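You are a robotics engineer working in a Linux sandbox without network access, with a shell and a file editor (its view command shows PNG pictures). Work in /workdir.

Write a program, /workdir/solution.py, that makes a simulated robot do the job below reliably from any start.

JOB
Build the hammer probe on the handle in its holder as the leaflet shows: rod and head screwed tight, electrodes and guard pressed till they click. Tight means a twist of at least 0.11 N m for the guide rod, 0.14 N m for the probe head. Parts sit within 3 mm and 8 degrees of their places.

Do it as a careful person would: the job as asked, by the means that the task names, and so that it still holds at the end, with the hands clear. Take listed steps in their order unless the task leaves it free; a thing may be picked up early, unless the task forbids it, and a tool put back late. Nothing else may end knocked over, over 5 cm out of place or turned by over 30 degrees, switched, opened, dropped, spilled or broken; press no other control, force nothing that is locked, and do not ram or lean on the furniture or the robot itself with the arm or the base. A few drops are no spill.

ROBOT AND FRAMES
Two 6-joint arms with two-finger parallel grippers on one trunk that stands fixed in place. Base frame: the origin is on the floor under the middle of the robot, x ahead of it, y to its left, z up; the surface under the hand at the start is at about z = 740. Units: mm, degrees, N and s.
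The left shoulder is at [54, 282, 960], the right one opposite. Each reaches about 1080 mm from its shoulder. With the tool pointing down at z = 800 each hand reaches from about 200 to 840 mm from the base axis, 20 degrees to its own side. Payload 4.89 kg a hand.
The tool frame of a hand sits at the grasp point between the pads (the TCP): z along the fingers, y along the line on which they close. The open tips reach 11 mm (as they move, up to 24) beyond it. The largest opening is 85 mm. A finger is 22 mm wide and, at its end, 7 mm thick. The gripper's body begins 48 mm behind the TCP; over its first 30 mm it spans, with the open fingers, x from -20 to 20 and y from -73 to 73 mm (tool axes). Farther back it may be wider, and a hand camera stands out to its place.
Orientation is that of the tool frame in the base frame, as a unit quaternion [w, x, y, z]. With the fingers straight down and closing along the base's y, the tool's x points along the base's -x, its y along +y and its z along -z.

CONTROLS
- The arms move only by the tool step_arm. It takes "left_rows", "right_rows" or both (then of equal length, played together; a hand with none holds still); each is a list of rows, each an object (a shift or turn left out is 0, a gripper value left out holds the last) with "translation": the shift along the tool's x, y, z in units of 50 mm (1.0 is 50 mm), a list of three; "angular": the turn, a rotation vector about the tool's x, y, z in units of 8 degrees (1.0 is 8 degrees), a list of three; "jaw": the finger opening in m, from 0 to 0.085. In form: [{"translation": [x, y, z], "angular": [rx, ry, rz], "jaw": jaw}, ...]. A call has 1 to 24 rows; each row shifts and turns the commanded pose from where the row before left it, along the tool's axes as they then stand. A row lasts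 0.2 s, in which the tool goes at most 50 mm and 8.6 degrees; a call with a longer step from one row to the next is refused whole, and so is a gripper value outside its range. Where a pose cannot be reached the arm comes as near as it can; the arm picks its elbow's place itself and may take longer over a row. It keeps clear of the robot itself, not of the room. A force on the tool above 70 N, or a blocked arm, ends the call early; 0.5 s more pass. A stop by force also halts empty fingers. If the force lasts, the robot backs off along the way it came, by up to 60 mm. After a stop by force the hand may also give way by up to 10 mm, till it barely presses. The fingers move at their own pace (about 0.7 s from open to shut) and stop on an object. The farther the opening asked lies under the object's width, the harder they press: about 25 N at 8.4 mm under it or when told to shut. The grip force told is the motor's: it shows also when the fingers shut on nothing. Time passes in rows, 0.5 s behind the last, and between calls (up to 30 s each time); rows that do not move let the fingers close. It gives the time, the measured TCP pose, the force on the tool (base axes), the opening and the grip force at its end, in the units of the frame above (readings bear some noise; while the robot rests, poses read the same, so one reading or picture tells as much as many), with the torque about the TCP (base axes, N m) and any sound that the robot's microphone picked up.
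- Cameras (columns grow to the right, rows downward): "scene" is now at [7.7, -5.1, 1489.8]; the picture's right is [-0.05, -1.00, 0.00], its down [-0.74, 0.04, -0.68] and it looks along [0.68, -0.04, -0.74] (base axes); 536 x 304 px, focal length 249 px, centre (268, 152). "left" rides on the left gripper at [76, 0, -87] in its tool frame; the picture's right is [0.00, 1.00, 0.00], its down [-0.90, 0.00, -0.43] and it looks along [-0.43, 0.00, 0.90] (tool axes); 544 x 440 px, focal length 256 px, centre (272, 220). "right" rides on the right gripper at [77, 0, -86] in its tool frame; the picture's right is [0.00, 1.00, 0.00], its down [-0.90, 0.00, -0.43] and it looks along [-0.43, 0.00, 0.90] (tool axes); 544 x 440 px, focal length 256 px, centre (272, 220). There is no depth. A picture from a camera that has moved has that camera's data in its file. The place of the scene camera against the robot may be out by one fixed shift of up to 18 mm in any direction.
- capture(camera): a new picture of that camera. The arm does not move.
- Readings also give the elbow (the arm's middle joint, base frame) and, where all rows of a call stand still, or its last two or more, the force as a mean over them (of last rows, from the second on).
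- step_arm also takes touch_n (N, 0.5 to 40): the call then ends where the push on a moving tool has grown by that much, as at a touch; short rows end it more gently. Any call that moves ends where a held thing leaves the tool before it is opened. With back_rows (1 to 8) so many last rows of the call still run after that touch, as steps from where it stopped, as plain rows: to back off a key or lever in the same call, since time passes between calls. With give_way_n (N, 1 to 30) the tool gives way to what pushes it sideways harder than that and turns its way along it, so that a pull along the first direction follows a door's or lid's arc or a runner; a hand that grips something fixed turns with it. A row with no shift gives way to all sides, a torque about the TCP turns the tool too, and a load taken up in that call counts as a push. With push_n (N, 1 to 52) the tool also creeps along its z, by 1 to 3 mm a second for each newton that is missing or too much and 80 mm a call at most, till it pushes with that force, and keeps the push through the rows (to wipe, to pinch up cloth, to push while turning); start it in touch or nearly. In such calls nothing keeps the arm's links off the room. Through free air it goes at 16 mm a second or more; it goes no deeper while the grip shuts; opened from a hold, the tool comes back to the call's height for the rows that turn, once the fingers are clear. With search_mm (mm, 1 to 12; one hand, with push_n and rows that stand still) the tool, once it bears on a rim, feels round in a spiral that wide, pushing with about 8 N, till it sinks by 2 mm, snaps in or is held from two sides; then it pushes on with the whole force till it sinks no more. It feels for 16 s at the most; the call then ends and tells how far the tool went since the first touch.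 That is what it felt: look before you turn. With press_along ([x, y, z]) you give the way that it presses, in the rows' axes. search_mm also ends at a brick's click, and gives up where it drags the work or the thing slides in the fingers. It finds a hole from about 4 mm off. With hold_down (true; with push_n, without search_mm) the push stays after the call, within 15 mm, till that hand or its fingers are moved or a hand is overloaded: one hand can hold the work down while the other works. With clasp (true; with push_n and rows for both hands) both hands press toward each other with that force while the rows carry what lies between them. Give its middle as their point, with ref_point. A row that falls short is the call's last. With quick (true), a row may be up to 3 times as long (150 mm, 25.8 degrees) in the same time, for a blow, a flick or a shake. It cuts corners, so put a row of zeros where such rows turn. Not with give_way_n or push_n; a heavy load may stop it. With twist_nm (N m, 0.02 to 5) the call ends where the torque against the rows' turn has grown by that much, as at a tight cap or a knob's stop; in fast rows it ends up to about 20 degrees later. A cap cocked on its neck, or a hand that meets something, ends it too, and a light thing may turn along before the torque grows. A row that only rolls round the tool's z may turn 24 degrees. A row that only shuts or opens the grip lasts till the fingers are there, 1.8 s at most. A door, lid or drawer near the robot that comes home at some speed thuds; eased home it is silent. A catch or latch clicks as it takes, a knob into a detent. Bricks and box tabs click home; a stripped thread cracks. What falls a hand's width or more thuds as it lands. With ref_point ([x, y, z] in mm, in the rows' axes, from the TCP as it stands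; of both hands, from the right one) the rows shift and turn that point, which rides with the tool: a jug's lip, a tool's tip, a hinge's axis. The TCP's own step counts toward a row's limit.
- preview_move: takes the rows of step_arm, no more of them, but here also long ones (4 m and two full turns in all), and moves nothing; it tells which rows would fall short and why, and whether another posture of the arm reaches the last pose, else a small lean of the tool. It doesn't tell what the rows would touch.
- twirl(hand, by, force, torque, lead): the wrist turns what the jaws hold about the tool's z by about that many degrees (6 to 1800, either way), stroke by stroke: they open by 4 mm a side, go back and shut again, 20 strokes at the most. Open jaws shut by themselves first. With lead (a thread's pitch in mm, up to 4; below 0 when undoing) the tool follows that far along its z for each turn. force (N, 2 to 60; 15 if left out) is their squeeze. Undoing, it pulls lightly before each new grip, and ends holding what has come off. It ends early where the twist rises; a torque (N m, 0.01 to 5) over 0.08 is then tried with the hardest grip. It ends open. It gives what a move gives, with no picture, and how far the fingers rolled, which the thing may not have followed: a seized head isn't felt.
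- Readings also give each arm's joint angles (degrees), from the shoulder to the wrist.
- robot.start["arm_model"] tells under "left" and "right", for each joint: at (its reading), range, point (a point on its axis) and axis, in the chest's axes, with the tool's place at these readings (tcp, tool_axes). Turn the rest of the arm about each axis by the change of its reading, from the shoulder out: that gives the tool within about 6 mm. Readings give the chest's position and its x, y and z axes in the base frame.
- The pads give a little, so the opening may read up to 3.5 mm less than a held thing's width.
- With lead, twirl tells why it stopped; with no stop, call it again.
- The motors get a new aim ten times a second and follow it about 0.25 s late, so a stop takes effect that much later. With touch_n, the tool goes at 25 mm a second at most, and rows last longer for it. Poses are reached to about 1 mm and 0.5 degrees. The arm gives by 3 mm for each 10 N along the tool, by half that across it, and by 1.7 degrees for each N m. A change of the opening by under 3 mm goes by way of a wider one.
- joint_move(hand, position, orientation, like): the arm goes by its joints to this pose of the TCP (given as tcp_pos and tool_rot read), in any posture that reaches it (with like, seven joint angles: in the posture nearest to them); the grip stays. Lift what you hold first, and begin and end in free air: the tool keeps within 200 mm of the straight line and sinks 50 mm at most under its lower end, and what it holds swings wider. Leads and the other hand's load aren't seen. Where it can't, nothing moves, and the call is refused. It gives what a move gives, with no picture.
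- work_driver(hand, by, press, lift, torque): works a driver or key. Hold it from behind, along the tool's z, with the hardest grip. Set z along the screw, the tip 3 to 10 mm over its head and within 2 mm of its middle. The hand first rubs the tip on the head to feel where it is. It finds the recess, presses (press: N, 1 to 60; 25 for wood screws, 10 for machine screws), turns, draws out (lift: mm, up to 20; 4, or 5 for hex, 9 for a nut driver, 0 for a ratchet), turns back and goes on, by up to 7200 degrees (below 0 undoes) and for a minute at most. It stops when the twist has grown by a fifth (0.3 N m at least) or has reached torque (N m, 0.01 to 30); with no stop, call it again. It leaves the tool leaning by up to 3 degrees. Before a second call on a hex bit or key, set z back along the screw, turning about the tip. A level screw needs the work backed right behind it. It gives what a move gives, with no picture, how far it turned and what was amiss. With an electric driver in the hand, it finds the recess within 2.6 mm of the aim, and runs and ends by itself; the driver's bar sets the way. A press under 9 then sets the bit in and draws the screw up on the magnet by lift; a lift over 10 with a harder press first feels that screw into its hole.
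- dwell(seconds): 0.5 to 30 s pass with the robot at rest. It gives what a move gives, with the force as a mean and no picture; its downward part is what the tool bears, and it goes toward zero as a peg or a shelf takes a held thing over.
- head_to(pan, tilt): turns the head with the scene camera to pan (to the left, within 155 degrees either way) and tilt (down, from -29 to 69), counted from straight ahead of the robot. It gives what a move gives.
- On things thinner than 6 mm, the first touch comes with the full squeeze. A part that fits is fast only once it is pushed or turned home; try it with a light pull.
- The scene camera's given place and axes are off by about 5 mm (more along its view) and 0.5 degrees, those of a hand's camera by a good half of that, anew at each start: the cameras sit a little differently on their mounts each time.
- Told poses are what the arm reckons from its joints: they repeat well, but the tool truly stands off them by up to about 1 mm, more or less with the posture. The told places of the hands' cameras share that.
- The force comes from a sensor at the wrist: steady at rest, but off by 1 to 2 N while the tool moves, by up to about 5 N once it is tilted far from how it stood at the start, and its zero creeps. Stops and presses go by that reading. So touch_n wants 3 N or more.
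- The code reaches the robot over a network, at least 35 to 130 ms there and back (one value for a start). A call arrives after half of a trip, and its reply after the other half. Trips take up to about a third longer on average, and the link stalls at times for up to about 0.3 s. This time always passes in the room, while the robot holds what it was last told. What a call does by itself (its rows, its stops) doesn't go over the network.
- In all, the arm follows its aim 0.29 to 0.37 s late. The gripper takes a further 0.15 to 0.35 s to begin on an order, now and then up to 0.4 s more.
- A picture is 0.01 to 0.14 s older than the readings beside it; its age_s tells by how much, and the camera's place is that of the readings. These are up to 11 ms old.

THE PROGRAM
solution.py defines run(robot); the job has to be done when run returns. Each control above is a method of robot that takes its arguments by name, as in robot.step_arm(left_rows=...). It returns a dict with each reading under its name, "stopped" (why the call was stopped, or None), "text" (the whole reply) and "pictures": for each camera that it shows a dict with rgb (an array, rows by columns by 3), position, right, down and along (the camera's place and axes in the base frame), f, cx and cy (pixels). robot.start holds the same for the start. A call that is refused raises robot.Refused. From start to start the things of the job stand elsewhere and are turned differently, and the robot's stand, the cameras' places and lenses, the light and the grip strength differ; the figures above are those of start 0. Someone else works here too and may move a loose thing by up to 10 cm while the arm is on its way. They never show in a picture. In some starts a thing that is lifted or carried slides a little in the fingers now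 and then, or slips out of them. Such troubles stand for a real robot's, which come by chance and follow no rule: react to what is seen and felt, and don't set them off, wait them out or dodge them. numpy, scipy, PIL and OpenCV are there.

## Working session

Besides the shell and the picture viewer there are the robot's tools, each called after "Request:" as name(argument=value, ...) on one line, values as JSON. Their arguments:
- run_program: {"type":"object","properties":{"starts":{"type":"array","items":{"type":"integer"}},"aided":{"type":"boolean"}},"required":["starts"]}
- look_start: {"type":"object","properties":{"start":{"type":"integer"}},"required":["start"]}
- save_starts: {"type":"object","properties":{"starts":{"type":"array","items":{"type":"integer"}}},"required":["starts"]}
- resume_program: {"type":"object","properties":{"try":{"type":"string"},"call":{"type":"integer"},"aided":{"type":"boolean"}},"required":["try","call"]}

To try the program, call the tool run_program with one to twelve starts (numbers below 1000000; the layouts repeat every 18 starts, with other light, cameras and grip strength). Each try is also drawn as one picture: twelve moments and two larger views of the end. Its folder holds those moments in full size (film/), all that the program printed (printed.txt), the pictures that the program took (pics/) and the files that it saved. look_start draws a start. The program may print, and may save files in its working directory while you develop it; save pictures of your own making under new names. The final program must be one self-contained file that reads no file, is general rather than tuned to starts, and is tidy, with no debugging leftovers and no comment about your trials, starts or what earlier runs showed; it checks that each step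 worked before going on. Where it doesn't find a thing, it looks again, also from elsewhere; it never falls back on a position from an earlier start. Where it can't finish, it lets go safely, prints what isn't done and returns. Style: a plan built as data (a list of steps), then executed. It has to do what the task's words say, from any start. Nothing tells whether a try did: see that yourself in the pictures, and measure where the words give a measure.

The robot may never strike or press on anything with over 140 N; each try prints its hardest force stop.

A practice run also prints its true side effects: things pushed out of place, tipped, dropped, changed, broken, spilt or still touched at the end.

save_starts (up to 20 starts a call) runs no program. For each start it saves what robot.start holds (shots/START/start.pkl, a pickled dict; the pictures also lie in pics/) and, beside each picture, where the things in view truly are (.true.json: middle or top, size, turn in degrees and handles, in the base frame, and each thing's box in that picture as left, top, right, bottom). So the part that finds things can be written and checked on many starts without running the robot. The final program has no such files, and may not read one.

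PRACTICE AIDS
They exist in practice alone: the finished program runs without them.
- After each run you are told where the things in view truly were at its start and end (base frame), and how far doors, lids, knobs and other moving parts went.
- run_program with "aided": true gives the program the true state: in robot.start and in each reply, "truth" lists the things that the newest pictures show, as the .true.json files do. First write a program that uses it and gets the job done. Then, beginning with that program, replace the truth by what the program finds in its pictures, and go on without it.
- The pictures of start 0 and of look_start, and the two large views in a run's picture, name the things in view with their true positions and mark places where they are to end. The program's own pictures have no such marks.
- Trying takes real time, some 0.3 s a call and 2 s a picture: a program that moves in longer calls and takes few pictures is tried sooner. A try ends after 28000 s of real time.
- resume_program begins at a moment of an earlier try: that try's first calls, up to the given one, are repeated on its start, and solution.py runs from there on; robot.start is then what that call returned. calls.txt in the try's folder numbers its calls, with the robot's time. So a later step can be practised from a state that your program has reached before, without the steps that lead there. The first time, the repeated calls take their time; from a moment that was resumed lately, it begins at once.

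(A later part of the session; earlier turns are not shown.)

```bash
cd /workdir && cat src/20_vision.py
```

```text
# ------------------------------------------------------------------------------------------ vision

RAY_STEPS = np.geomspace(0.8, 260, 44)
COMPASS = np.transpose([turn(heading * Z)[:2, 0] for heading in range(0, 360, 45)])
# Ranges of log(red / green), log(green / blue) and log(green / the picture's usual green).
COLOURS = {'red': ((0.62, 9), (-9, 0.4), (-9, 9)),
           'orange': ((0.42, 1.2), (0.35, 9), (-9, 9)),
           'yellow': ((0, 0.45), (0.58, 9), (-9, 9)),
           'brown': ((0.19, 0.5), (0.05, 0.6), (-1.3, -0.2)),
           'black': ((-9, 0.4), (-9, 0.5), (-9, -0.65))}


@cache
def circles(shape):
    """Points and tangents on all circles of the shape."""
    found = {(x, z, r) for x, low, high, *radii in shape.tubes for z in (low, high) for r in radii if r}
    points, tangents = [], []
    for x, z, r in sorted(found.union(shape.rings)):
        turns = np.linspace(0, 2 * np.pi, int(np.clip(2.5 * r, 10, 56)), endpoint=False)[:, None]
        points.append(x * X + z * Z + r * (np.cos(turns) * X + np.sin(turns) * Y))
        tangents.append(np.cos(turns) * Y - np.sin(turns) * X)
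    return np.concatenate(points), np.concatenate(tangents)


def outline(shape, eye):
    """Points and tangents on the shape's edges and flanks that can be seen from the eye."""
    points, tangents = ([part] for part in circles(shape))
    for x, low, high, radius, _ in shape.tubes:
        heading = np.arctan2(eye[1], eye[0] - x)
        spread = np.arccos(radius / max(np.hypot(eye[1], eye[0] - x), radius))
        seen_length = (high - low) * np.sin(np.radians(angle(eye - low * Z, Z)))
        heights = np.linspace(low, high, 2 + int(seen_length / 2.2))[1:-1, None]
        for side in (heading - spread, heading + spread):
            points.append(x * X + heights * Z + radius * (np.cos(side) * X + np.sin(side) * Y))
            tangents.append(np.ones_like(heights) * Z)
    points, tangents = np.concatenate(points), np.concatenate(tangents)
    steps = RAY_STEPS[RAY_STEPS < shape.height + 2 * shape.radius]
    px, py, pz = (points[:, None] + steps[:, None] * unit(eye - points)[:, None]).astype(np.float32).transpose(2, 0, 1)
    hidden = np.zeros(px.shape, bool)
    for x, low, high, radius, bore in shape.tubes:
        out = (px - x) ** 2 + py ** 2
        hidden |= (pz > low + 0.05) & (pz < high - 0.05) & (out < (radius - 0.15) ** 2) & (out > 1.03 * bore ** 2)
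    seen = ~hidden.any(axis=1)
    return points[seen], tangents[seen]


class View:
    """A picture from a hand's camera."""

    def __init__(self, picture, arm):
        self.arm = arm
        self.told = shift(picture['position'])
        self.told[:3, :3] = np.transpose([picture['right'], picture['down'], picture['along']])
        self.focal, self.centre = picture['f'], np.array([picture['cx'], picture['cy']]) - 0.5
        rgb = cv2.GaussianBlur(picture['rgb'].astype(np.float32), (0, 0), 0.6)
        rgb *= 140 / np.median(rgb[:len(rgb) // 2, :, 1])
        self.image = cv2.transform(rgb, np.float32([[0.35, 0.45, 0.2], [1, -1, 0], [0.4, 0.4, -0.8]]))
        self.tones = cv2.transform(np.log((rgb + 6) / 146), np.float32([[1, -1, 0], [0, 1, -1], [0, 1, 0]]))
        slopes = cv2.Sobel(self.image, -1, 1, 0) + 1j * cv2.Sobel(self.image, -1, 0, 1)
        grain = (slopes ** 2).sum(axis=2) / ((np.abs(slopes) ** 2).sum(axis=2) + 2000)
        self.grain = cv2.GaussianBlur(np.dstack([grain.real, grain.imag]), (0, 0), 0.7)  # edges' doubled headings
        self.screens = np.zeros((0, 5))  # the way to each ball that hides things, its width and range

    def behind(self, balls):
        """The same view, without what these balls hide."""
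        places = apply(inv(self.pose), balls[:, :3])
        ranges = norm(places, axis=1)
        widths = np.arcsin(np.minimum((balls[:, 3] + 1) / ranges, 1))
        shown = (ranges > balls[:, 3] + 10) & (np.radians(angle(places, Z)) - widths < 1)
        view = copy.copy(self)
        view.screens = np.vstack([self.screens, np.column_stack([unit(places), np.cos(widths), ranges])[shown]])
        return view

    @property
    def pose(self):
        return self.told @ self.arm.mount

    @property
    def eye(self):
        return self.pose[:3, 3]

    def pixels(self, points):
        """Where points of the camera's frame lie in the picture."""
        return self.centre + self.focal * points[..., :2] / np.maximum(points[..., 2:], 1)

    def sees(self, points):
        """Which points of the camera's frame are in the picture and not behind the robot."""
        hidden = ((unit(points) @ self.screens[:, :3].T > self.screens[:, 3])
                  & (norm(points, axis=-1, keepdims=True) > self.screens[:, 4]))
        return (np.abs(self.pixels(points) - self.centre) < self.centre - 3).all(axis=-1) & ~hidden.any(axis=-1)

    def sample(self, image, pixels, method=cv2.INTER_LINEAR):
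        return cv2.remap(image, pixels.astype(np.float32), None, method, borderMode=cv2.BORDER_REPLICATE)

    def likeness(self, points, colour):
        """For a grid of points, how much each looks like the colour (0 to 1), and whether it is seen.
        Steel has no colour of its own; it is told by its glints."""
        points = apply(inv(self.pose), points)
        if colour == 'steel':
            detail = norm(self.image - cv2.GaussianBlur(self.image, (0, 0), 3), axis=2)
            share = self.sample(cv2.blur(np.minimum(detail / 30, 1), (3, 3)), self.pixels(points))
        else:
            tones = self.sample(self.tones, self.pixels(points))
            low, high = np.transpose(COLOURS[colour])
            share = np.clip(0.5 + np.minimum(tones - low, high - tones) / 0.1, 0, 1).prod(axis=-1)
        seen = self.sees(points)
        return share * seen, seen

    def edges(self, pixels, normals, reach):
        """How far along its normal the likeliest edge lies from each pixel, and how clear it is (0 to 1)."""
        steps = np.arange(-reach - 1, reach + 1.1, 0.5)
        centres = pixels[:, None] + steps[:, None] * normals[:, None]
        sideways = normals[:, None, ::-1] * (1, -1)
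        before, middle, after = (self.sample(self.image, centres + s * sideways, cv2.INTER_CUBIC) for s in (-1, 0, 1))
        profile = (before + middle + after) / 3
        across = norm(profile[:, 2:] - profile[:, :-2], axis=2)
        along = norm(after - before, axis=2)[:, 2:-2] / 2
        left, peak, right = across[:, :-2], across[:, 1:-1], across[:, 2:]
        strength = np.where((peak >= left) & (peak > right), np.maximum(peak - 1.5 * along - 1, 0), 0)
        clear = strength / (strength + 5)
        pick = np.arange(len(pixels)), np.argmax(np.sqrt(clear * np.sqrt(peak)) * np.exp(-(steps[2:-2] / reach) ** 2), axis=1)
        fine = 0.25 * (left[pick] - right[pick]) / np.minimum(left[pick] - 2 * peak[pick] + right[pick], -1e-3)
        return steps[2:-2][pick[1]] + np.clip(fine, -0.25, 0.25), clear[pick]


def project(view, model, pose):
    """The points on a model's edges that the view sees, with the model at a pose in the camera's frame,
    and the edges' normals in the picture."""
    points, tangents = model(inv(pose)[:3, 3])
    seen = view.sees(apply(pose, points))
    points, tangents = points[seen], tangents[seen]
    ways = view.pixels(apply(pose, points + 0.1 * tangents)) - view.pixels(apply(pose, points))
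    return points, unit(ways)[:, ::-1] * (1, -1)


def sweep(body, views, span):
    """The body moved level, by up to the span, to where the views' edges run most like its own, and how well they do."""
    steps = np.linspace(-span, span, 17)
    moves = np.array([(x, y, 0) for x in steps for y in steps])
    total, count = np.zeros(len(moves)), 10
    for view in views:
        pose = inv(view.pose) @ body.pose
        points, normals = (array[::2] for array in project(view, partial(outline, body.shape), pose))
        if len(points):
            grain = view.sample(view.grain, view.pixels(apply(pose, points) + (moves @ view.pose[:3, :3])[:, None]))
            doubled = (normals @ (1, 1j)) ** 2
            total += grain[..., 0] @ doubled.real + grain[..., 1] @ doubled.imag
            count += len(points)
    return Body(body.shape, shift(moves[total.argmax()]) @ body.pose), total.max() / count


def fit(views, model, place, spread, reaches):
    """Find the numbers x, near zero by their spread, for which a model's edges lie on those of the views.

    place(x, view) is the model's pose in the camera's frame. Gives x and the share of edges that were met.
    """
    spread = np.asarray(spread, float)
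    x = np.zeros(len(spread))
    for reach in reaches:
        slopes, offsets, weights = [], [], []
        for view in views:
            pose = place(x, view)
            points, normals = project(view, model, pose)
            pixels = view.pixels(apply(pose, points))
            offset, clear = view.edges(pixels, normals, reach) if len(points) else np.zeros((2, 0))
            moved = [view.pixels(apply(place(x + nudge, view), points)) for nudge in 0.05 * np.eye(len(x))]
            slopes.append(np.sum((moved - pixels) * normals, axis=2).T / 0.05)
            offsets.append(offset)
            weights.append(clear)
        slope, offset, clear = map(np.concatenate, (slopes, offsets, weights))
        step = np.zeros(len(x))
        for scale in reach * np.array([1, 0.6, 0.4, 0.3, 0.3]):
            weighted = slope.T * clear / (1 + ((offset - slope @ step) / scale) ** 2) ** 2 / 2
            step = np.linalg.solve(weighted @ slope + np.diag(spread ** -2), weighted @ offset - x / spread ** 2)
        x += step
    return x, np.sum(clear * np.exp(-((offset - slope @ step) / 0.9) ** 2)) / (len(clear) + 10)


def motion(x):
    return shift(x[:3]) @ turn(x[3:6])


def refine(body, views, spread=(8, 8, 8, 15, 15, 15), reaches=(6, 4, 3, 2, 2), frame=None):
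    """The body at the pose that the views show, and how well it fits. The spread is along and about
    the axes of the frame, or else of the body's middle."""
    frame = body.pose @ shift(Z * body.shape.height / 2) if frame is None else frame
    frames, rest = {view: inv(view.pose) @ frame for view in views}, inv(frame) @ body.pose
    x, score = fit(views, partial(outline, body.shape), lambda x, view: frames[view] @ motion(x) @ rest, spread, reaches)
    return Body(body.shape, frame @ motion(x) @ rest), score


def weakest(body, views):
    """The share of the body's edges that the views show on its two least clear sides, out of eight."""
    total, count = 0, 1
    for view in views:
        pose = inv(view.pose) @ body.pose
        points, normals = project(view, partial(outline, body.shape), pose)
        if len(points):
            pixels = view.pixels(apply(pose, points))
            offset, clear = view.edges(pixels, normals, 2)
            outward = np.sum((pixels - view.pixels(apply(inv(view.pose), body.middle))) * normals, axis=1)
            sides = (normals * np.sign(outward)[:, None]) @ COMPASS > 0.7
            shares = (clear * np.exp(-(offset / 0.9) ** 2)) @ sides / (sides.sum(axis=0) + 3)
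            total, count = total + len(points) * np.sort(shares)[:2].mean(), count + len(points)
    return total / count


def coloured(body, views):
    """The share of the body's bulk that shows its colour."""
    _, low, high, radius, _ = body.shape.bulk
    ring = np.array([turn(heading * Z)[:3, 0] for heading in range(0, 360, 30)]) * 0.7 * radius
    points = apply(body.pose, ring + np.linspace(low, high, 7)[1:-1, None, None] * Z)
    share, seen = np.sum([view.likeness(points, body.shape.colour) for view in views], axis=(0, 2, 3))
    return share / max(seen, 1)


def calibrate(arm, views, body):
    """Find where the arm's camera truly sits, from views of an upright body from several sides."""
    def place(x, view):
        return inv(view.pose @ motion(x)) @ shift(x[6:]) @ body.pose

    x, score = fit(views, partial(outline, body.shape), place, (3, 3, 3, 0.4, 0.4, 0.4, 4, 4, 4), (9, 7, 5, 3, 2, 2, 2))
    arm.mount = arm.mount @ motion(x)
    return Body(body.shape, shift(x[6:]) @ body.pose), score
```

```bash
cd /workdir && cat src/30_arm.py src/40_cell.py
```

```text
# ---------------------------------------------------------------------------------------- the arms

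UPPER_ARM, FOREARM, WRIST_SIDE, WRIST_LINK, TOOL_LENGTH = 425, 392, 134, 100, 242
CAMERA = np.array([76.5, 0, -86.5])
OPEN = 85
TRAVEL_MARGIN, SNUG = 12, 1.2  # the room that a hand keeps on its way, and at a part
WRIST_BALLS = 11   # so many of an arm's last balls stand for its wrist
TRUNK_RANGE = 220  # how near to the base's axis their middles may come


def tip(gap):
    """How far the finger tips reach beyond the TCP at this opening."""
    return 11 + 0.922 * (np.sqrt(57.15 ** 2 - (gap / 2 - 4.9) ** 2) - 43)


def gripper_balls(gap):
    """Balls (x, y, z, radius) in the tool frame that stand for the gripper and its camera."""
    y, z = gap / 2, tip(gap)
    finger = [(x, y + dy, z, 0) for x in (-11, 0, 11) for dy in (0, 7)]
    finger += [(x, y + 3.5, z - dz, 3.5) for x in (-7.5, -2.5, 2.5, 7.5) for dz in (3.5, 9)]
    finger += [(x, y + 6.5, z - dz, 6.5) for x in (-5, 5) for dz in (15, 23, 31)]
    finger += [(x, y + dy, z - dz, 11) for x in (-7, 7) for dy, dz in ((12, 44), (24, 48))]
    finger += [(x, *place, 12) for x in (-8, 8) for place in ((y / 2 + 40, z / 2 - 60), (y / 4 + 46, -72), (30, -62))]
    body = [(0, y, z, 21) for y in (-21, 0, 21) for z in (-69, -86)]
    body += [(0, 0, z, 39) for z in (-118, -145, -175, -205)]
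    body += [(-40, 0, -92, 17), (-40, 0, -108, 17), (52, 0, -108, 16), (81, 10, -98, 23), (81, -10, -98, 23)]
    return np.concatenate([finger, np.array(finger) * (1, -1, 1, 1), body])


class Arm:
    """One arm. Its postures are rows of: heading, upper arm's tilt, elbow's bend, and the tool's
    pitch, side lean and roll against the arm's plane."""

    def __init__(self, cell, name):
        self.cell, self.name = cell, name
        self.side = 1 if name == 'left' else -1
        start = cell.readings
        self.shoulder = start['chest position'] + start['arm_model'][name]['point'][0] @ np.array(start['chest axes'])
        self.mount = np.eye(4)  # the camera's true place against its told one
        self.grasp = None       # how the hand is shut on something
        self.load = None        # the carried body, with its pose in the tool frame
        self.idle = np.zeros(3)  # the force that is read while the hand touches nothing
        self.home = shift(self.shoulder + (420, -40 * self.side, 70)) @ DOWN

    def reading(self, key):
        return np.array(self.cell.readings[f'{self.name}_{key}'], float)

    @property
    def pose(self):
        pose = shift(self.reading('tcp_pos'))
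        pose[:3, :3] = Rotation.from_quat(np.roll(self.reading('tool_rot'), -1)).as_matrix()
        return pose

    @property
    def gap(self):
        return float(self.reading('finger_gap'))

    @property
    def posture(self):
        return self.solve(self.pose)[0][0]

    @property
    def held(self):
        return Body(self.load.shape, self.pose @ self.load.pose)

    def tare(self):
        self.idle = self.reading('ft_force')

    def sight_load(self, views):
        """Correct where the load sits between the pads, where it can slide and swivel."""
        frame, spread = self.pose @ shift(self.load.at(self.grasp.height)), (2, 0.5, 3, 0.5, 4, 0.5)
        seen, score = refine(self.held, views, spread, (7, 5, 3, 2, 2), frame)
        for slip in (turn(6 * Y), turn(-6 * Y), shift(6 * Z), shift(12 * Z)):
            slipped = Body(seen.shape, frame @ slip @ inv(frame) @ self.held.pose)
            rival, rival_score = refine(slipped, views, spread, (3, 2, 2), frame)
            if rival_score > score + 0.025:
                seen, score = rival, rival_score
        if score > 0.1:
            self.load = Body(seen.shape, inv(self.pose) @ seen.pose)

    # Kinematics

    def solve(self, poses):
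        """The postures for the poses, and whether each keeps well inside the arm's limits."""
        poses = np.reshape(poses, (-1, 4, 4))
        wrist = poses[:, :3, 3] - TOOL_LENGTH * poses[:, :3, 2] - self.shoulder
        far = np.maximum(norm(wrist[:, :2], axis=1), WRIST_SIDE + 1)
        heading = np.arctan2(wrist[:, 1], wrist[:, 0]) + self.side * np.arcsin(WRIST_SIDE / far)
        tool = Rotation.from_rotvec(np.outer(-heading, Z)).as_matrix() @ poses[:, :3, :3] @ DOWN[:3, :3]
        pitch = np.arctan2(tool[:, 0, 2], tool[:, 2, 2])
        lean = np.arcsin(np.clip(-tool[:, 1, 2], -1, 1))
        roll = np.arctan2(tool[:, 1, 0], tool[:, 1, 1])
        out = np.sqrt(far ** 2 - WRIST_SIDE ** 2) - WRIST_LINK * np.cos(pitch)
        up = wrist[:, 2] + WRIST_LINK * np.sin(pitch)
        bend = np.arccos(np.clip((out ** 2 + up ** 2 - UPPER_ARM ** 2 - FOREARM ** 2) / (2 * UPPER_ARM * FOREARM), -1, 1))
        tilt = np.arctan2(out, up) - np.arctan2(FOREARM * np.sin(bend), UPPER_ARM + FOREARM * np.cos(bend))
        postures = np.degrees(np.stack([heading, tilt, bend, pitch, lean, roll], axis=1))
        _, tilt, bend, pitch, lean, roll = postures.T
        return postures, ((bend > 22) & (bend < 150) & (np.abs(tilt) < 88) & (np.abs(tilt + bend - pitch - 100) < 155)
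                          & (self.side * lean > -68) & (self.side * lean < 54) & (np.abs(roll) < 169))

    def links(self, postures):
        """The tool poses for the postures, and the balls (x, y, z, radius) that stand for the arm."""
        heading, tilt, bend, pitch, lean, roll = np.radians(postures).T[:, :, None]
        ahead, inward = np.cos(heading) * X + np.sin(heading) * Y, self.side * (np.sin(heading) * X - np.cos(heading) * Y)
        elbow = self.shoulder + UPPER_ARM * (np.sin(tilt) * ahead + np.cos(tilt) * Z)
        end = elbow + FOREARM * (np.sin(tilt + bend) * ahead + np.cos(tilt + bend) * Z)
        knuckle, link = end + WRIST_SIDE * inward, np.cos(pitch) * ahead - np.sin(pitch) * Z
        wrist = knuckle + WRIST_LINK * link
        poses = np.tile(np.eye(4), (len(postures), 1, 1))
        poses[:, :3, :3] = (Rotation.from_rotvec(heading * Z) * Rotation.from_euler('YXZ', np.hstack([pitch, lean, roll]))
                            ).as_matrix() @ DOWN[:3, :3]
        poses[:, :3, 3] = wrist + TOOL_LENGTH * poses[:, :3, 2]
        chains = ((self.shoulder + 138 * inward, elbow + 138 * inward, 66, 6), (elbow, end, 52, 9),
                  (end - 20 * inward, knuckle + 20 * inward, 47, 5), (knuckle - 20 * link, wrist + 20 * link, 47, 4),
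                  (wrist - 25 * poses[:, :3, 2], wrist, 47, 2))
        balls = [np.insert(a + s * (b - a), 3, radius, axis=1)
                 for a, b, radius, count in chains for s in np.linspace(0, 1, count)]
        return poses, np.stack(balls, axis=1)

    def balls(self, postures, gap, load=None):
        """All balls of the arm, its gripper and a load, for each posture."""
        poses, arm = self.links(postures)
        hand = np.concatenate([gripper_balls(gap), load.balls()]) if load else gripper_balls(gap)
        placed = np.tile(hand, (len(poses), 1, 1))
        placed[..., :3] = hand[:, :3] @ poses[:, :3, :3].transpose(0, 2, 1) + poses[:, None, :3, 3]
        return np.concatenate([placed, arm], axis=1)

    def present_balls(self):
        return self.balls(self.posture[None], self.gap, self.load)[0]

    def parked_balls(self):
        return self.balls(self.solve(self.home)[0], OPEN)[0]

    def clearance(self, postures, gap, solids, others=None, load=None):
        """The least distance over the postures to the solids, to the other arm's balls, and of the wrist to the trunk."""
        balls = self.balls(postures, gap, load)
        wrist, balls = balls[:, -WRIST_BALLS:], balls.reshape(-1, 4)
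        least = min((solids.distance(balls[:, :3]) - balls[:, 3]).min(), norm(wrist[..., :2], axis=-1).min() - TRUNK_RANGE)
        if others is not None:
            least = min(least, (cdist(balls[:, :3], others[:, :3]) - balls[:, 3:] - others[:, 3]).min())
        return least

    def fits(self, poses, gap, solids, margin, others=None, load=None):
        """Whether the arm can go through the poses and keep the margin."""
        postures, reached = self.solve(poses)
        return (reached.all() and np.abs(np.diff(postures, axis=0)).max(initial=0) < 90
                and self.clearance(postures, gap, solids, others, load) >= margin)

    def effort(self, postures, start=None):
        """About how many rows it takes to get to the postures."""
        change = postures - (self.posture if start is None else start)
        return norm(change * (0.3, 0.25, 0.2, 0.13, 0.13, 0.12), axis=-1)

    # Motion

    def play(self, rows, **options):
        """Play the rows. Tells whether a touch or a twist that the options ask for ended them."""
        for first in range(0, len(rows), 24):
            stopped = self.cell.call('step_arm', **{f'{self.name}_rows': rows[first:first + 24]}, **options)
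            if self.load and (self.gap < self.grasp.width - 3.2 or 'left the tool' in stopped):
                name, self.load = self.load.shape.name, None
                raise Failed(f'the {name} slipped out of the {self.name} hand')
            if 'asked' in stopped:
                return True
            if stopped:
                raise Failed(f'the {self.name} arm was stopped: {stopped}')
        return False

    def follow(self, poses, rest=0, **options):
        steps = inv(poses[:-1]) @ poses[1:]
        rows = [{'translation': (step[:3, 3] / 50).tolist(), 'angular': (rotvec / 8).tolist()}
                for step, rotvec in zip(steps, rotvec_of(steps))]
        return self.play(rows + [{}] * rest, **options)

    def line(self, goal, step=15, **options):
        """Go straight to the goal, by so many mm a row."""
        start = self.pose
        length = max(norm(goal[:3, 3] - start[:3, 3]) / step, norm(rotvec_of(inv(start) @ goal)) / 6)
        return self.follow(blend(start, goal, int(length) + 1), **options)

    def set_gap(self, gap):
        if abs(gap - self.gap) > 2:
            self.play([{'jaw': float(np.clip(gap, 0, OPEN)) / 1000}])

    def travel(self, goal):
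        """Go to the goal round everything that is known to be in the way."""
        posture = self.solve(goal)[0][0]
        for _ in range(2):
            route = self.route(posture, TRAVEL_MARGIN) or self.route(posture, TRAVEL_MARGIN / 2)
            if route is None:
                raise Failed(f'there is no free way for the {self.name} arm')
            for start, end in itertools.pairwise(route):
                share = np.linspace(0, 1, 40)[:, None]
                poses = self.links(start + share * (end - start))[0]
                steps = inv(poses[:-1]) @ poses[1:]
                rows = np.maximum(norm(steps[:, :3, 3], axis=1) / (30 if self.load else 42), norm(rotvec_of(steps), axis=1) / 8)
                rows = np.append(0, np.cumsum(rows + 1e-6))
                marks = np.linspace(0, rows[-1], int(rows[-1]) + 2)
                marks = np.insert(marks, -1, 0.3 * marks[-2] + 0.7 * marks[-1])
                self.follow(self.links(start + np.interp(marks, rows, share[:, 0])[:, None] * (end - start))[0], rest=1)
            miss = inv(self.pose) @ goal
            if norm(miss[:3, 3]) < 4 and norm(rotvec_of(miss)) < 2:
                return
        raise Failed(f'the {self.name} arm did not get where it was sent')

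    def route(self, end, margin):
        """The shortest way to the posture that keeps the margin, over two postures in between at the most."""
        start, solids, others = self.posture, self.cell.solids(), self.cell.other(self).present_balls()
        room = [self.clearance(posture[None], self.gap, solids, others, self.load) for posture in (start, end)]
        stops, limits = [start, end], [min(margin, r) - 1.5 for r in room]
        known = {}

        def free(i, j):
            if (i, j) not in known:
                count = 3 + int(2.5 * self.effort(stops[j], stops[i]))
                way = np.linspace(stops[i], stops[j], count)
                limit = min(limits[k] if k < 2 else margin for k in (i, j))
                known[i, j] = all(self.clearance(way[k::3], self.gap, solids, others, self.load) >= limit for k in (1, 2, 0))
            return known[i, j]

        if free(0, 1):
            return stops
        random = self.cell.random
        drawn_back = [pose @ shift(-back * Z) for pose in self.links(np.array(stops))[0] for back in (30, 50, 100)]
        for spread, drawn_in in ((1, 0), (1, 50), (2, 0), (0.5, 50), (3, 0), (0.5, 20)):
            folds = random.uniform(0, drawn_in, (24, 2)) @ [(0, -1, 0.5, 0, 0, 0), (0, 0, 0.5, 0, 0, 0)]
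            poses = self.links(start + random.choice((0, 0.5, 1), (24, 1)) * (end - start) + folds)[0]
            poses[:, :3, 3] += spread * random.uniform((-70, -50, 0), (20, 50, 110), (24, 3))
            postures, reached = self.solve([*poses, *drawn_back * (len(stops) == 2)])
            stops += [p for p in postures[reached] if self.clearance(p[None], self.gap, solids, others, self.load) > margin]
            between = range(2, len(stops))
            ways = [(0, *via, 1) for count in (1, 2) for via in itertools.permutations(between, count)]
            table = np.array([self.effort(np.array(stops), stop) for stop in stops]) + 4
            for way in sorted(ways, key=lambda w: table[w[:-1], w[1:]].sum()):
                if free(0, way[1]) and free(way[-2], 1) and all(free(*pair) for pair in itertools.pairwise(way)):
                    return [stops[k] for k in way]
        return None

    def park(self):
        if norm(self.home[:3, 3] - self.pose[:3, 3]) > 20:
            self.travel(self.home)


# ------------------------------------------------------------------------------------ the work place

SIGHT = unit(np.array([-0.2, 0, 1]))  # the way from a hand's camera that the fingers leave free
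GRAZE = 1  # how much nearer the finger tips may come to the floor than to anything else
STANCES = np.array([pointing(yaw, lean) for yaw in range(0, 360, 20) for lean in (-25, -10, 0, 15, 30, 45, 60, 72)])


class Cell:
    """The robot, and what is known of the things before it."""

    def __init__(self, robot):
        self.robot, self.readings = robot, dict(robot.start)
        self.arms = [Arm(self, 'left'), Arm(self, 'right')]
        self.random = np.random.default_rng(0)
        self.fast = False   # whether the present step's part has been felt or heard to be fast
        self.setbacks = 0   # in the present step
        self.board = shift((700, 0, TABLE_TOP + BOARD_THICKNESS))  # a guess, until the holder is found
        self.calibrated = False
        self.holder = None
        self.probe = None   # the handle with all that is built on it
        self.pending = None  # what may sit on the probe, but has not been found to be in its place
        self.loose = None   # the parts that lie about

    def call(self, control, **arguments):
        """Use a control and keep its readings. Tells why it was stopped or fell short, if it did."""
        reply = getattr(self.robot, control)(**arguments)
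        self.readings.update(reply)
        for sound in re.findall('snap|pop', reply['text'].partition('heard:')[2].partition('\n')[0]):
            self.fast = sound == 'snap'
        return reply['stopped'] or 'out of reach' * ('out of reach' in reply['text'])

    def settle(self, board):
        self.board, self.holder, self.probe = board, Body(HOLDER, board), Body(HANDLE, board)

    def other(self, arm):
        return self.arms[arm is self.arms[0]]

    def nearest(self, point):
        return min(self.arms, key=lambda arm: norm(arm.shoulder - point))

    def floor(self, points):
        """The height of the board or the table under the points."""
        beside = (np.abs(apply(inv(self.board), points) - BOARD[0]) > BOARD[1])[..., :2].any(axis=-1)
        return self.board[2, 3] - BOARD_THICKNESS * beside

    def rests(self, body):
        return -6 < body.lowest - self.floor(body.middle) < 25

    def carrier(self):
        return next((arm for arm in self.arms if arm.load), None)

    def things(self, without=(), grow=3):
        """The solids of all that is on the board. The things that stand free are grown by a margin."""
        items = boxes(self.board, [*FITTINGS, *[BLANKET] * (self.loose is None)]) + self.holder.solids()
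        for body in (self.probe, self.pending, *(self.loose or ())):
            if body and body not in without:
                items += body.solids(grow)
        return items

    def keep_out(self):
        """Other people's things lie beyond the board's ends and the loose parts, and the leaflet stands behind them."""
        x, y, _ = apply(inv(self.board), np.array([body.middle for body in (self.probe, *(self.loose or ()))])).T
        back = shift(np.clip(x.max() - BOARD[0][0] - BOARD[1][0] - 40, 0, 60) * X)
        ends = [shift(side * max(BOARD[1][1] + 8, (side * y).max() + 75) * Y) @ turn((90 - 90 * side) * Z) for side in (1, -1)]
        return boxes(self.board @ back, BEHIND) + [item for end in ends for item in boxes(self.board @ end, BEYOND)]

    def solids(self, without=(), grow=3):
        """All that is in the way."""
        if self.probe is None:
            return Solids(boxes(self.board, UNKNOWN))
        return Solids(boxes(self.board @ shift(-GRAZE * Z), (TABLE, BOARD)) + self.keep_out() + self.things(without, grow))

    def look(self, arm):
        self.call('capture', camera=arm.name)
        balls = np.concatenate([each.balls(each.posture[None], each.gap)[0] for each in self.arms])
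        return View(self.readings['pictures'][arm.name], arm).behind(balls)

    def viewpoint(self, arm, target, distance, slant, unlike=(), apart=30, without=(), others=None):
        """The nearest free pose from which the arm's camera sees the target at that distance and range
        of slants from the upright, so many degrees apart from cameras at the places in unlike."""
        eyes = target - distance * STANCES[:, :3, :3] @ SIGHT
        poses = STANCES.copy()
        poses[:, :3, 3] = eyes - STANCES[:, :3, :3] @ CAMERA
        postures, good = arm.solve(poses)
        slants = angle(eyes - target, Z)
        good &= (slants >= slant[0]) & (slants <= slant[1])
        for eye in unlike:
            good &= angle(eyes - target, eye - target) > apart
        solids, screens = self.solids(), self.solids(without)
        others = self.other(arm).present_balls() if others is None else others
        for k in np.argsort(arm.effort(postures) + self.random.uniform(0, 4 * self.setbacks, len(poses))):
            if good[k] and arm.clearance(postures[k][None], arm.gap, solids, others, arm.load) > TRAVEL_MARGIN + 4:
                ray = np.linspace(target, eyes[k], 24)[6:]
                if distance > 300 or min(screens.distance(ray).min(), (cdist(ray, others[:, :3]) - others[:, 3]).min()) > 9:
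                    return poses[k]
        return None

    def observe(self, arm, target, shots, without=()):
        """Views of the target from different sides, one for each (distance, slants) that can be had."""
        views = []
        self.other(arm).park()
        for distance, slant in shots:
            for farther, apart in ((1, 30), (1.25, 25), (1.7, 15)):
                pose = self.viewpoint(arm, target, farther * distance, slant, [view.eye for view in views], apart, without)
                if pose is not None:
                    arm.travel(pose)
                    views.append(self.look(arm))
                    break
        if not views:
            raise Failed(f'the {arm.name} camera cannot be brought to look there')
        return views
```

```bash
cd /workdir && cat src/50_find.py src/60_grip.py
```

```text
# ---------------------------------------------------------------------------------- finding things

GRID = 3
SEEN = 0.19  # the least merit of a fit that is believed
PERCHES = (7, 13)  # how high over the floor a fallen part may stand, on the holder's foot or on the block
SEARCH_ORDER = (GUARD, HEAD, BUFFER, WEIGHT, ROD, ELECTRODE)  # what may be mistaken for another part comes after it
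CALIBRATION_SHOTS = ((170, (0, 15)), (190, (35, 60)), (260, (20, 45)), (180, (35, 60)), (170, (20, 45)), (240, (30, 60)))
CLOSE_SHOTS = ((180, (0, 50)), (180, (0, 50)))


def overview(cell, stray):
    """Views of the whole board from above, from places that stray by so much from the usual ones."""
    views = []
    for arm in cell.arms:
        for ahead in (-120, 90):
            target = apply(cell.board, np.array([ahead, 150 * arm.side, 0]) + cell.random.uniform(-stray, stray, 3) * (X + Y))
            views += cell.observe(arm, target, [(380, (0, 30))])
    return views


def chart(cell, views, colour, height):
    """A grid of points at this height over the floor, and how much the views show the colour at each."""
    x, y = np.meshgrid(np.arange(-270, 220, GRID), np.arange(-420, 420, GRID))
    points = apply(cell.board, np.stack([x, y, 0 * x], axis=-1))
    points[..., 2] = cell.floor(points) + height
    share, seen = np.sum([view.likeness(points, colour) for view in views], axis=0)
    return points, share / (seen + 0.3)


def peaks(grid, width, least=0.03):
    """The indices of the grid's peaks, highest first."""
    found = np.nonzero((grid == ndimage.maximum_filter(grid, width)) & (grid > least))
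    return tuple(index[np.argsort(-grid[found])] for index in found)


def seeds(cell, views, shape, height):
    """The likely places of the shape, best first, from how the views look at this height over the floor."""
    points, level = chart(cell, views, shape.colour, height)
    size = 0.6 * shape.radius / GRID
    return points[peaks(ndimage.gaussian_filter(level, size) - ndimage.gaussian_filter(level, 3 * size), int(3 * size) + 3)]


def streaks(cell, views):
    """Where long glints lie on the floor, the rod's poses along each, either way round."""
    points, level = chart(cell, views, ROD.colour, ROD.lying[1])
    offsets, headings, answers = GRID * np.mgrid[-33:34, -33:34].T, np.arange(0, 180, 4), []
    for heading in headings:
        along, across = np.abs(offsets @ turn(heading * Z)[:2, :2]).transpose(2, 0, 1)
        beside, beyond = (across > 5) & (across < 15), (along > 70) & (along < 100)
        core, flanks, ends = (along < 67) & (across < 5), (along < 67) & beside, beyond & (across < 5)
        answers.append(cv2.filter2D(level, -1, core / core.sum() - 0.4 * flanks / flanks.sum() - 0.6 * ends / ends.sum()))
    found = peaks(np.max(answers, axis=0), 25, 0.7 * np.max(answers))
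    return [[resting(cell, ROD, point, heading + flip, *ROD.lying) for flip in (0, 180)]
            for point, heading in zip(points[found][:4], rotvec_of(cell.board)[2] + headings[np.argmax(answers, axis=0)[found]])]


def resting(cell, shape, point, heading, tilt, height, spin=SPINS[0]):
    """The shape with its core over the point, its middle that high over the floor, and its top tilted towards the heading."""
    body = Body(shape, turn(heading * Z) @ turn(tilt * Y) @ spin)
    return Body(shape, shift((point - body.core) * (X + Y) + (cell.floor(point) + height - body.middle[2]) * Z) @ body.pose)


def restings(cell, shape, point, fallen, likely=0):
    """The ways in which the shape may rest at the point: upright, or if it may have fallen, any way."""
    ways = [(0, 0, shape.height / 2)] if shape.stands else []
    if fallen:
        ways += [(heading, 30, shape.height / 2 + 2) for heading in range(0, 360, 90) if shape.stands]
        ways += [(0, 0, shape.height / 2 + perch) for perch in PERCHES if shape.stands]
        ways += [(0, 180, shape.height / 2)] * (shape.stands and not shape.reversible)
        ways += [(likely + heading, *shape.lying) for heading in range(0, 180 if shape.reversible else 360, 20)]
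    return [resting(cell, shape, point, *way, spin) for way in ways for spin in shape.spins]


def suspects(cell, views, shape, fallen, taken):
    """For each place where the shape seems to be and that is not taken, guesses at its pose there."""
    if shape is ROD:
        return streaks(cell, views) if fallen else [[Body(ROD, cell.board @ IN_CRADLES)]]
    places = seeds(cell, views, shape, shape.radius if fallen else shape.height if shape is WEIGHT else np.mean(shape.bulk[1:3]))
    return [restings(cell, shape, place, fallen) for place in places[taken.distance(places) > 5][:10]]


def merit_of(body, views, score):
    """How far a fit with that score can be believed, by the body's colour and by its edges all round.
    The weight mirrors what is about it, and the slender parts show faintly from some sides."""
    tint = 1 if body.shape is WEIGHT else min(0.4 + coloured(body, views), 1)
    all_round = 0.8 * score if body.shape is ROD else weakest(body, views) * (2.8 if body.shape is ELECTRODE else 1)
    return tint * np.sqrt(score * all_round)


def best_fit(guesses, views, span, plausible):
    """The best of the guesses that is plausible after fitting, and its merit."""
    best, merit = None, 0
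    for guess, _ in sorted((sweep(guess, views, span) for guess in guesses), key=lambda pair: -pair[1])[:3]:
        body, score = refine(guess, views, reaches=(5, 4, 3, 2, 2))
        score = merit_of(body, views, score) * plausible(body)
        if score > merit:
            best, merit = body, score
    return best, merit


def find_station(cell, views):
    """Find the handle in its holder and the board under it, and calibrate both cameras on them."""
    station = joined((HOLDER, 0, 0), (HANDLE, 0, 0))
    guesses = [Body(station, shift((x, y, cell.board[2, 3]))) for x, y, _ in seeds(cell, views, HOLDER, 15)[:5]]
    feet = []
    for arm in reversed(cell.arms):
        own = [view for view in views if view.arm is arm]
        rough, score = max((sweep(guess, own, 22) for guess in guesses), key=lambda pair: pair[1], default=(None, 0))
        if score > 0.15:
            cell.settle(board_under(rough.at(0), own))
            close = cell.observe(arm, cell.probe.at(55), CALIBRATION_SHOTS, without=[cell.probe])
            found, score = calibrate(arm, close, rough)
        if score < 0.3:
            raise Failed(f'the {arm.name} camera does not show the handle')
        feet.append(found.at(0))
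    cell.settle(board_under(np.mean(feet, axis=0), views))
    cell.calibrated = True


def board_under(foot, views):
    """The board's frame, turned about the handle's foot so that its rim lies on that in the views."""
    corners = BOARD[0] + BOARD[1] * np.array([(1, 1, 1), (-1, 1, 1), (-1, -1, 1), (1, -1, 1), (1, 1, 1)])
    rim = np.concatenate([np.linspace(a, b, 30) for a, b in itertools.pairwise(corners)])
    tangents = np.repeat(unit(np.diff(corners, axis=0)), 30, axis=0)

    def turned(heading):
        (more,), score = fit(views, lambda eye: (rim, tangents),
                             lambda x, view: inv(view.pose) @ shift(foot) @ turn((heading + x[0]) * Z), (3,), (9, 5, 3))
        return score, heading + more

    return shift(foot) @ turn(max(map(turned, range(-40, 41, 4)))[1] * Z)


def find_parts(cell, views, shapes):
    """Find these loose parts anew. Tells which of them are still missing."""
    built = [body for body in (cell.probe, cell.pending) if body]
    views = [view.behind(np.vstack([body.balls() for body in built])) for view in views]
    cell.loose, missing = [], []
    for shape in sorted(set(shapes), key=SEARCH_ORDER.index):
        wanted, fits = shapes.count(shape), []
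        for fallen in (False, True):
            taken = Solids([item for body in (cell.holder, *built, *cell.loose) for item in body.solids()])
            fits += [best_fit(guesses, views, 12 + min(shape.height / 6, 10), cell.rests)
                     for guesses in suspects(cell, views, shape, fallen, taken)]
            found = []
            for body, merit in sorted(fits, key=lambda pair: -pair[1]):
                if (merit > SEEN and len(found) < wanted and taken.distance(body.middle[None])[0] > 3
                        and all(norm(body.middle - other.middle) > 1.5 * shape.radius for other in found)):
                    found.append(body)
            if len(found) == wanted:
                break
        cell.loose += found
        missing += [shape] * (wanted - len(found))
    return missing


def survey(cell, shapes):
    """Find the loose parts, from other places if some do not show."""
    for stray in (25, 70, 110):
        cell.loose = None
        views = overview(cell, stray)
        if not cell.calibrated:
            find_station(cell, views)
        if not find_parts(cell, views, shapes):
            return


def inspect(cell, part):
    """Take a close look at a loose part, which may lie any way, and correct its pose.
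    A faint fit is believed if it is just where the part was seen before."""
    views = cell.observe(cell.nearest(part.middle), part.middle, CLOSE_SHOTS, without=[part])
    views = [view.behind(cell.probe.balls()) for view in views]
    found, cradled = part, [Body(ROD, cell.board @ IN_CRADLES)] * (part.shape is ROD)
    for _ in range(2):
        guess, heading = found, np.degrees(np.arctan2(found.axis[1], found.axis[0]))
        found, merit = best_fit([guess, *cradled, *restings(cell, part.shape, guess.core, True, heading)], views, 8, cell.rests)
        if found is None or norm(found.middle - guess.middle) < 3:
            break
    if merit < SEEN / 2 or merit < SEEN and norm(found.middle - part.middle) > 3:
        raise Failed(f'the {part.shape.name} is not where it was')
    flipped = part.shape.reversible and found.axis[2] < 0
    part.pose = found.pose @ about(part.shape.height / 2 * Z, 180 * X * flipped)
    return views


def confirm(part, views):
    """Check that the newest view still shows the part in its place, and correct its pose by all views."""
    shown, _ = project(views[-1], partial(outline, part.shape), inv(views[-1].pose) @ part.pose)
    seen, score = refine(part, views[-1:], (3, 3, 3, 3, 3, 3), (7, 4, 3, 2))
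    if len(shown) > 25 and (score < 0.17 or norm(seen.middle - part.middle) > 5):
        raise Failed(f'the {part.shape.name} has moved')
    part.pose = refine(part, views, (2, 2, 2, 3, 3, 3), (3, 2, 2))[0].pose


# --------------------------------------------------------------------------------- handling things

BACK, LIFT = 75, 80  # how far before a grasp the hand lines up, and how high it lifts
SHOVE = 70  # how far a part is pushed to make room for the hand
LEANS = (0, *(sign * lean for lean in (12, 24, 36, 48, 60, 75, 90, 105, 135) for sign in (1, -1)), 180)


@dataclass(eq=False)
class Grasp:
    """A way for an arm to hold a shape, but for its spin about the shape's axis."""
    arm: Arm
    shape: Shape
    height: float   # of the point on the shape's axis that lies between the pads
    depth: float    # of that point behind the finger tips
    width: float
    lean: float = 0    # of the tool against the axis; at 0 it comes from the top
    offset: float = 0  # of the point from the pads' middle
    play: float = 9    # between the shape and each open finger

    @property
    def opening(self):
        return self.width + 2 * self.play

    @property
    def hold(self):
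        """The tool's pose in the shape's frame."""
        return shift(self.height * Z) @ pointing(0, self.lean) @ shift((-self.offset, 0, self.depth - tip(self.width)))

    @property
    def load(self):
        return Body(self.shape, inv(self.hold))

    def fits(self, tool, solids, without, others):
        """Whether the open hand can come to this pose among the solids, and shut there among those without the shape."""
        way = np.array([tool @ shift(-back * Z) for back in (0, 8, 20, 40)])
        return (self.arm.fits(way[:1], self.width, without, SNUG, others) and self.arm.fits(way, self.opening, solids, SNUG, others)
                and self.arm.fits(tool @ shift(-BACK * Z), self.opening, solids, TRAVEL_MARGIN, others))

    def approach(self, tool):
        self.arm.set_gap(self.opening)
        self.arm.travel(tool @ shift(-BACK * Z))

    def advance(self, tool):
        self.arm.grasp = self
        self.arm.line(tool @ shift(-40 * Z))
        if self.arm.line(tool, 5, touch_n=7, rest=1):
            raise Failed(f'the {self.arm.name} hand met something on its way to the {self.shape.name}')
        self.arm.tare()

    def shut(self, squeeze=None):
        self.arm.set_gap(self.width - (squeeze or self.shape.squeeze))
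        if not -3 < self.arm.gap - self.width < 2.5:
            raise Failed(f'the {self.arm.name} hand did not get hold of the {self.shape.name}')


def grasps(arm, shape, leans=LEANS):
    """All ways to hold the shape, each with a penalty for being less firm than the best."""
    for rank, grip in enumerate(shape.grips):
        for lean, play in itertools.product(leans, (9, 4)):
            for offset in np.sign(lean) * np.array((0, 6, 8) if lean % 90 else (0,)):
                penalty = 10 * rank + 0.4 * abs(lean) + 10 * bool(lean % 90) + 2 * abs(offset) + 4 * (9 - play)
                yield Grasp(arm, shape, *grip, lean, offset, play), penalty


def choose_pick(cell, part, uses):
    """The best grasp and tool pose to pick the part up with, for the first of the uses that any is good for.
    Both are None if no hand can get at it."""
    solids, without = cell.solids(), cell.solids([part])
    choices = []
    for arm in cell.arms:
        for grasp, penalty in grasps(arm, part.shape):
            tools = part.pose @ SPINS @ grasp.hold
            postures, reached = arm.solve(tools)
            tilts = angle(tools[:, :3, 2], -Z)
            costs = penalty + 0.6 * tilts + 0.3 * arm.effort(postures) + 12 * (arm is not cell.nearest(part.middle))
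            costs += cell.random.uniform(0, 8 * cell.setbacks, len(costs))
            choices += [(costs[k], grasp, tools[k]) for k in np.flatnonzero(reached & (tilts < 80))]
    choices.sort(key=lambda choice: choice[0])
    others = {arm: cell.other(arm).parked_balls() for arm in cell.arms}

    @cache
    def fits(index):
        _, grasp, tool = choices[index]
        lifted = np.array([shift(up * Z) @ tool for up in (15, 35, LIFT)])
        return (grasp.fits(tool, solids, without, others[grasp.arm]) and grasp.arm.fits(lifted, grasp.width, without, SNUG)
                and grasp.arm.fits(lifted[-1], grasp.width, without, TRAVEL_MARGIN, others[grasp.arm], grasp.load))

    for use in map(cache, uses):
        for index, (_, grasp, tool) in enumerate(choices):
            if fits(index) and use(grasp):
                return grasp, tool
    return None, None


def take(cell, grasp, tool, part, views):
    """Shut the hand on the part, watching that it is still there."""
    arm, hold = grasp.arm, inv(part.pose) @ tool
    for move in (grasp.approach, grasp.advance):
        move(part.pose @ hold)
        views = [*views, cell.look(arm)]
        confirm(part, views)
    miss = (inv(arm.pose) @ part.pose @ hold)[:3, 3]
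    grasp.shut()
    arm.load = Body(part.shape, shift(miss * (X + Z)) @ inv(hold))


def shoves(cell, part):
    """The level ways, best first, along which the part can slide to a place with more room."""
    solids, balls, found = cell.solids([part], grow=0), part.balls(), []
    things = Solids(cell.things([part]))
    for way in SHOVE * SPINS[:, :3, 0]:
        room = [(solids.distance(balls[:, :3] + share * way + Z) - balls[:, 3]).min() for share in np.linspace(0, 1, 12)]
        end = part.middle + way
        if min(room) > min(room[0], 1) - 1 and (np.abs(apply(inv(cell.board), end) - BOARD[0]) < np.subtract(BOARD[1], 20))[:2].all():
            gain = min(norm((end - cell.probe.at(0))[:2]), 150) + min((things.distance(balls[:, :3] + way) - balls[:, 3]).min(), 50)
            found.append((gain + cell.random.uniform(0, 8 * cell.setbacks), way))
    return [way for _, way in sorted(found, key=lambda pair: -pair[0])]


def shove(cell, part):
    """Push the part to a place with more room, with the tips of the shut fingers. Tells whether there was a way to."""
    solids, without, own = cell.solids(), cell.solids([part]), Solids(part.solids(4))
    tips = gripper_balls(0)[gripper_balls(0)[:, 2] > 0]
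    for way, arm in itertools.product(shoves(cell, part), sorted(cell.arms, key=lambda each: each is not cell.nearest(part.middle))):
        others = cell.other(arm).parked_balls()
        for stance in STANCES[np.argsort(-np.abs(STANCES[:, 2, 2]), kind='stable')]:
            low = (apply(stance, tips[:, :3])[:, 2] - tips[:, 3]).min()
            tool = shift((part.middle - tip(0) * stance[:3, 2]) * (X + Y) + (cell.floor(part.middle) + 2 - low) * Z) @ stance
            while (own.distance(apply(tool, tips[:, :3])) < tips[:, 3]).any():
                tool = shift(-3 * unit(way)) @ tool
            end = shift(way + 7 * unit(way)) @ tool
            if (arm.fits(blend(tool, end, 6), 0, without, SNUG, others) and arm.fits(blend(end, shift(LIFT * Z) @ end, 3), 0, without, SNUG)
                    and arm.fits(blend(tool @ shift(-BACK * Z), tool, 6), 0, solids, SNUG)
                    and arm.fits(np.array([tool @ shift(-BACK * Z), shift(LIFT * Z) @ end]), 0, solids, TRAVEL_MARGIN)):
                cell.other(arm).park()
                arm.set_gap(0)
                arm.travel(tool @ shift(-BACK * Z))
                if not arm.line(tool, 5, touch_n=7):
                    arm.line(end, 4, touch_n=10)
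                arm.line(shift(-3 * unit(way)) @ arm.pose)
                arm.line(shift(LIFT * Z) @ arm.pose)
                return True
    return False


def make_room(cell, part):
    """Free a part that no hand can get at: push it into the open, or else put a loose neighbour elsewhere."""
    if shove(cell, part):
        return
    gaps = {body: Solids(body.solids()).distance(part.balls()[:, :3]).min() for body in cell.loose if body is not part}
    for neighbour in sorted(gaps, key=gaps.get):
        if gaps[neighbour] < 60 and (arm := pick(cell, neighbour, [partial(stands, cell)])):
            return set_down(cell, arm)


def pick(cell, part, uses):
    """Pick the part up, for one of the uses or else any way. Gives the arm that has it, or None if no hand can get at it."""
    views = inspect(cell, part)
    grasp, tool = choose_pick(cell, part, [*uses, lambda grasp: True])
    if grasp is None:
        return None
    arm = grasp.arm
    cell.other(arm).park()
    take(cell, grasp, tool, part, views)
    cell.loose.remove(part)
    arm.line(shift(15 * Z) @ arm.pose, 5)
    arm.line(shift((LIFT - 15) * Z) @ arm.pose)
    return arm


def let_go(arm, way):
    """Open the hand and draw it away."""
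    opening, arm.grasp, arm.load = arm.grasp.opening, None, None
    arm.set_gap(opening)
    arm.line(shift(way) @ arm.pose, 12)


def setting(cell, grasp, load, tilts):
    """A tool pose in which the load rests on a free spot of the board, at the first of the tilts that has one."""
    arm, solids, others = grasp.arm, cell.solids(), cell.other(grasp.arm).parked_balls()
    spots = apply(cell.board, np.array([(x, y, 0) for x in range(-150, 1, 25) for y in range(-250, 251, 25)]))
    things = Solids(cell.things())
    costs = norm(spots - cell.board[:3, 3] + 130 * X, axis=1) / 6 - np.minimum(things.distance(spots + 10 * Z), 80)
    lean = np.degrees(np.arctan2(-load.axis[0], -load.axis[2]))
    for tilt, spot in itertools.product(tilts, spots[np.argsort(costs)[:12]]):
        stance = pointing(0, lean - np.copysign(tilt, lean))
        rest = Body(load.shape, stance @ load.pose)
        tools = shift(spot) @ SPINS @ shift(-rest.middle * (X + Y) - rest.lowest * Z) @ stance
        efforts = cell.random.random(len(tools)) if tilt else arm.effort(arm.solve(tools)[0])
        for tool in tools[np.argsort(efforts)] if stance[2, 2] < -0.2 else ():
            if (grasp.fits(tool, solids, solids, others) and arm.fits(tool, grasp.width, things, SNUG, load=load)
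                    and arm.fits(shift(LIFT * Z) @ tool, grasp.width, solids, TRAVEL_MARGIN, others, load)):
                return tool
    return None


def stands(cell, grasp):
    """Whether a part that is held this way can be set down upright."""
    return grasp.shape.stands and abs(grasp.lean) < 70 and setting(cell, grasp, grasp.load, [0]) is not None


def set_down(cell, arm):
    """Put the load on a free spot of the board: upright if that can be done, or else any way."""
    shape = arm.load.shape
    tool = setting(cell, arm.grasp, arm.load, (0, shape.lying[0], 180, 55)[not shape.stands:])
    if tool is None:
        raise Failed(f'there is no place for the {shape.name}')
    cell.other(arm).park()
    arm.travel(shift(LIFT * Z) @ tool)
    arm.line(shift(14 * Z) @ tool)
    arm.line(shift(-2 * Z) @ tool, 2, touch_n=4)
    cell.loose.append(arm.held)
    let_go(arm, -BACK * tool[:3, 2])


def meeting(cell, giving, load, wanted):
    """Tool poses for the giver and the taker, and the taker's grasp, to pass the load from hand to hand."""
    giver, taker = giving.arm, cell.other(giving.arm)
    taking, solids = Grasp(taker, load.shape, *load.shape.grips[0]), cell.solids()
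    if max(taking.width, taking.height - giving.height) < 25 or not wanted(taking):
        return None
    places = [cell.board[:3, 3] * (1, 0, 1) + place for place in ((-80, 0, 170), (-130, 0, 210), (-190, 0, 260))]
    for place, tilt, heading in itertools.product(places, (45, 65, 30), (90, 125, 55)):
        frame = shift(place) @ turn(heading * taker.side * Z) @ turn(tilt * Y) @ shift(-load.shape.height / 2 * Z)
        gives, takes = frame @ SPINS[::2] @ inv(load.pose), frame @ SPINS[::2] @ taking.hold
        for give in sorted(gives, key=lambda tool: tool[2, 2]):
            away = np.array([give @ shift(-back * Z) for back in (0, 15, 40, BACK)])
            if giver.fits(away, giving.opening, solids, TRAVEL_MARGIN) and giver.fits(give, giving.width, solids, TRAVEL_MARGIN, load=load):
                postures = giver.solve(away)[0]
                others = np.vstack([*giver.balls(postures, giving.opening), *giver.balls(postures[:1], giving.width)])
                for k in np.argsort(taker.effort(taker.solve(takes)[0])):
                    if taking.fits(takes[k], solids, solids, others):
                        return give, inv(give) @ takes[k], taking
    return None


def hand_over(cell, giver, give, relative, taking):
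    """Pass the load to the other hand, which takes it from the top."""
    taker, hold = taking.arm, inv(giver.load.pose) @ relative
    taker.park()
    giver.travel(give)
    taking.approach(giver.held.pose @ hold)
    views = [cell.look(giver), cell.look(taker)]
    giver.sight_load(views)
    take(cell, taking, giver.held.pose @ hold, giver.held, views)
    let_go(giver, -BACK * give[:3, 2])
    giver.park()
    return taker
```

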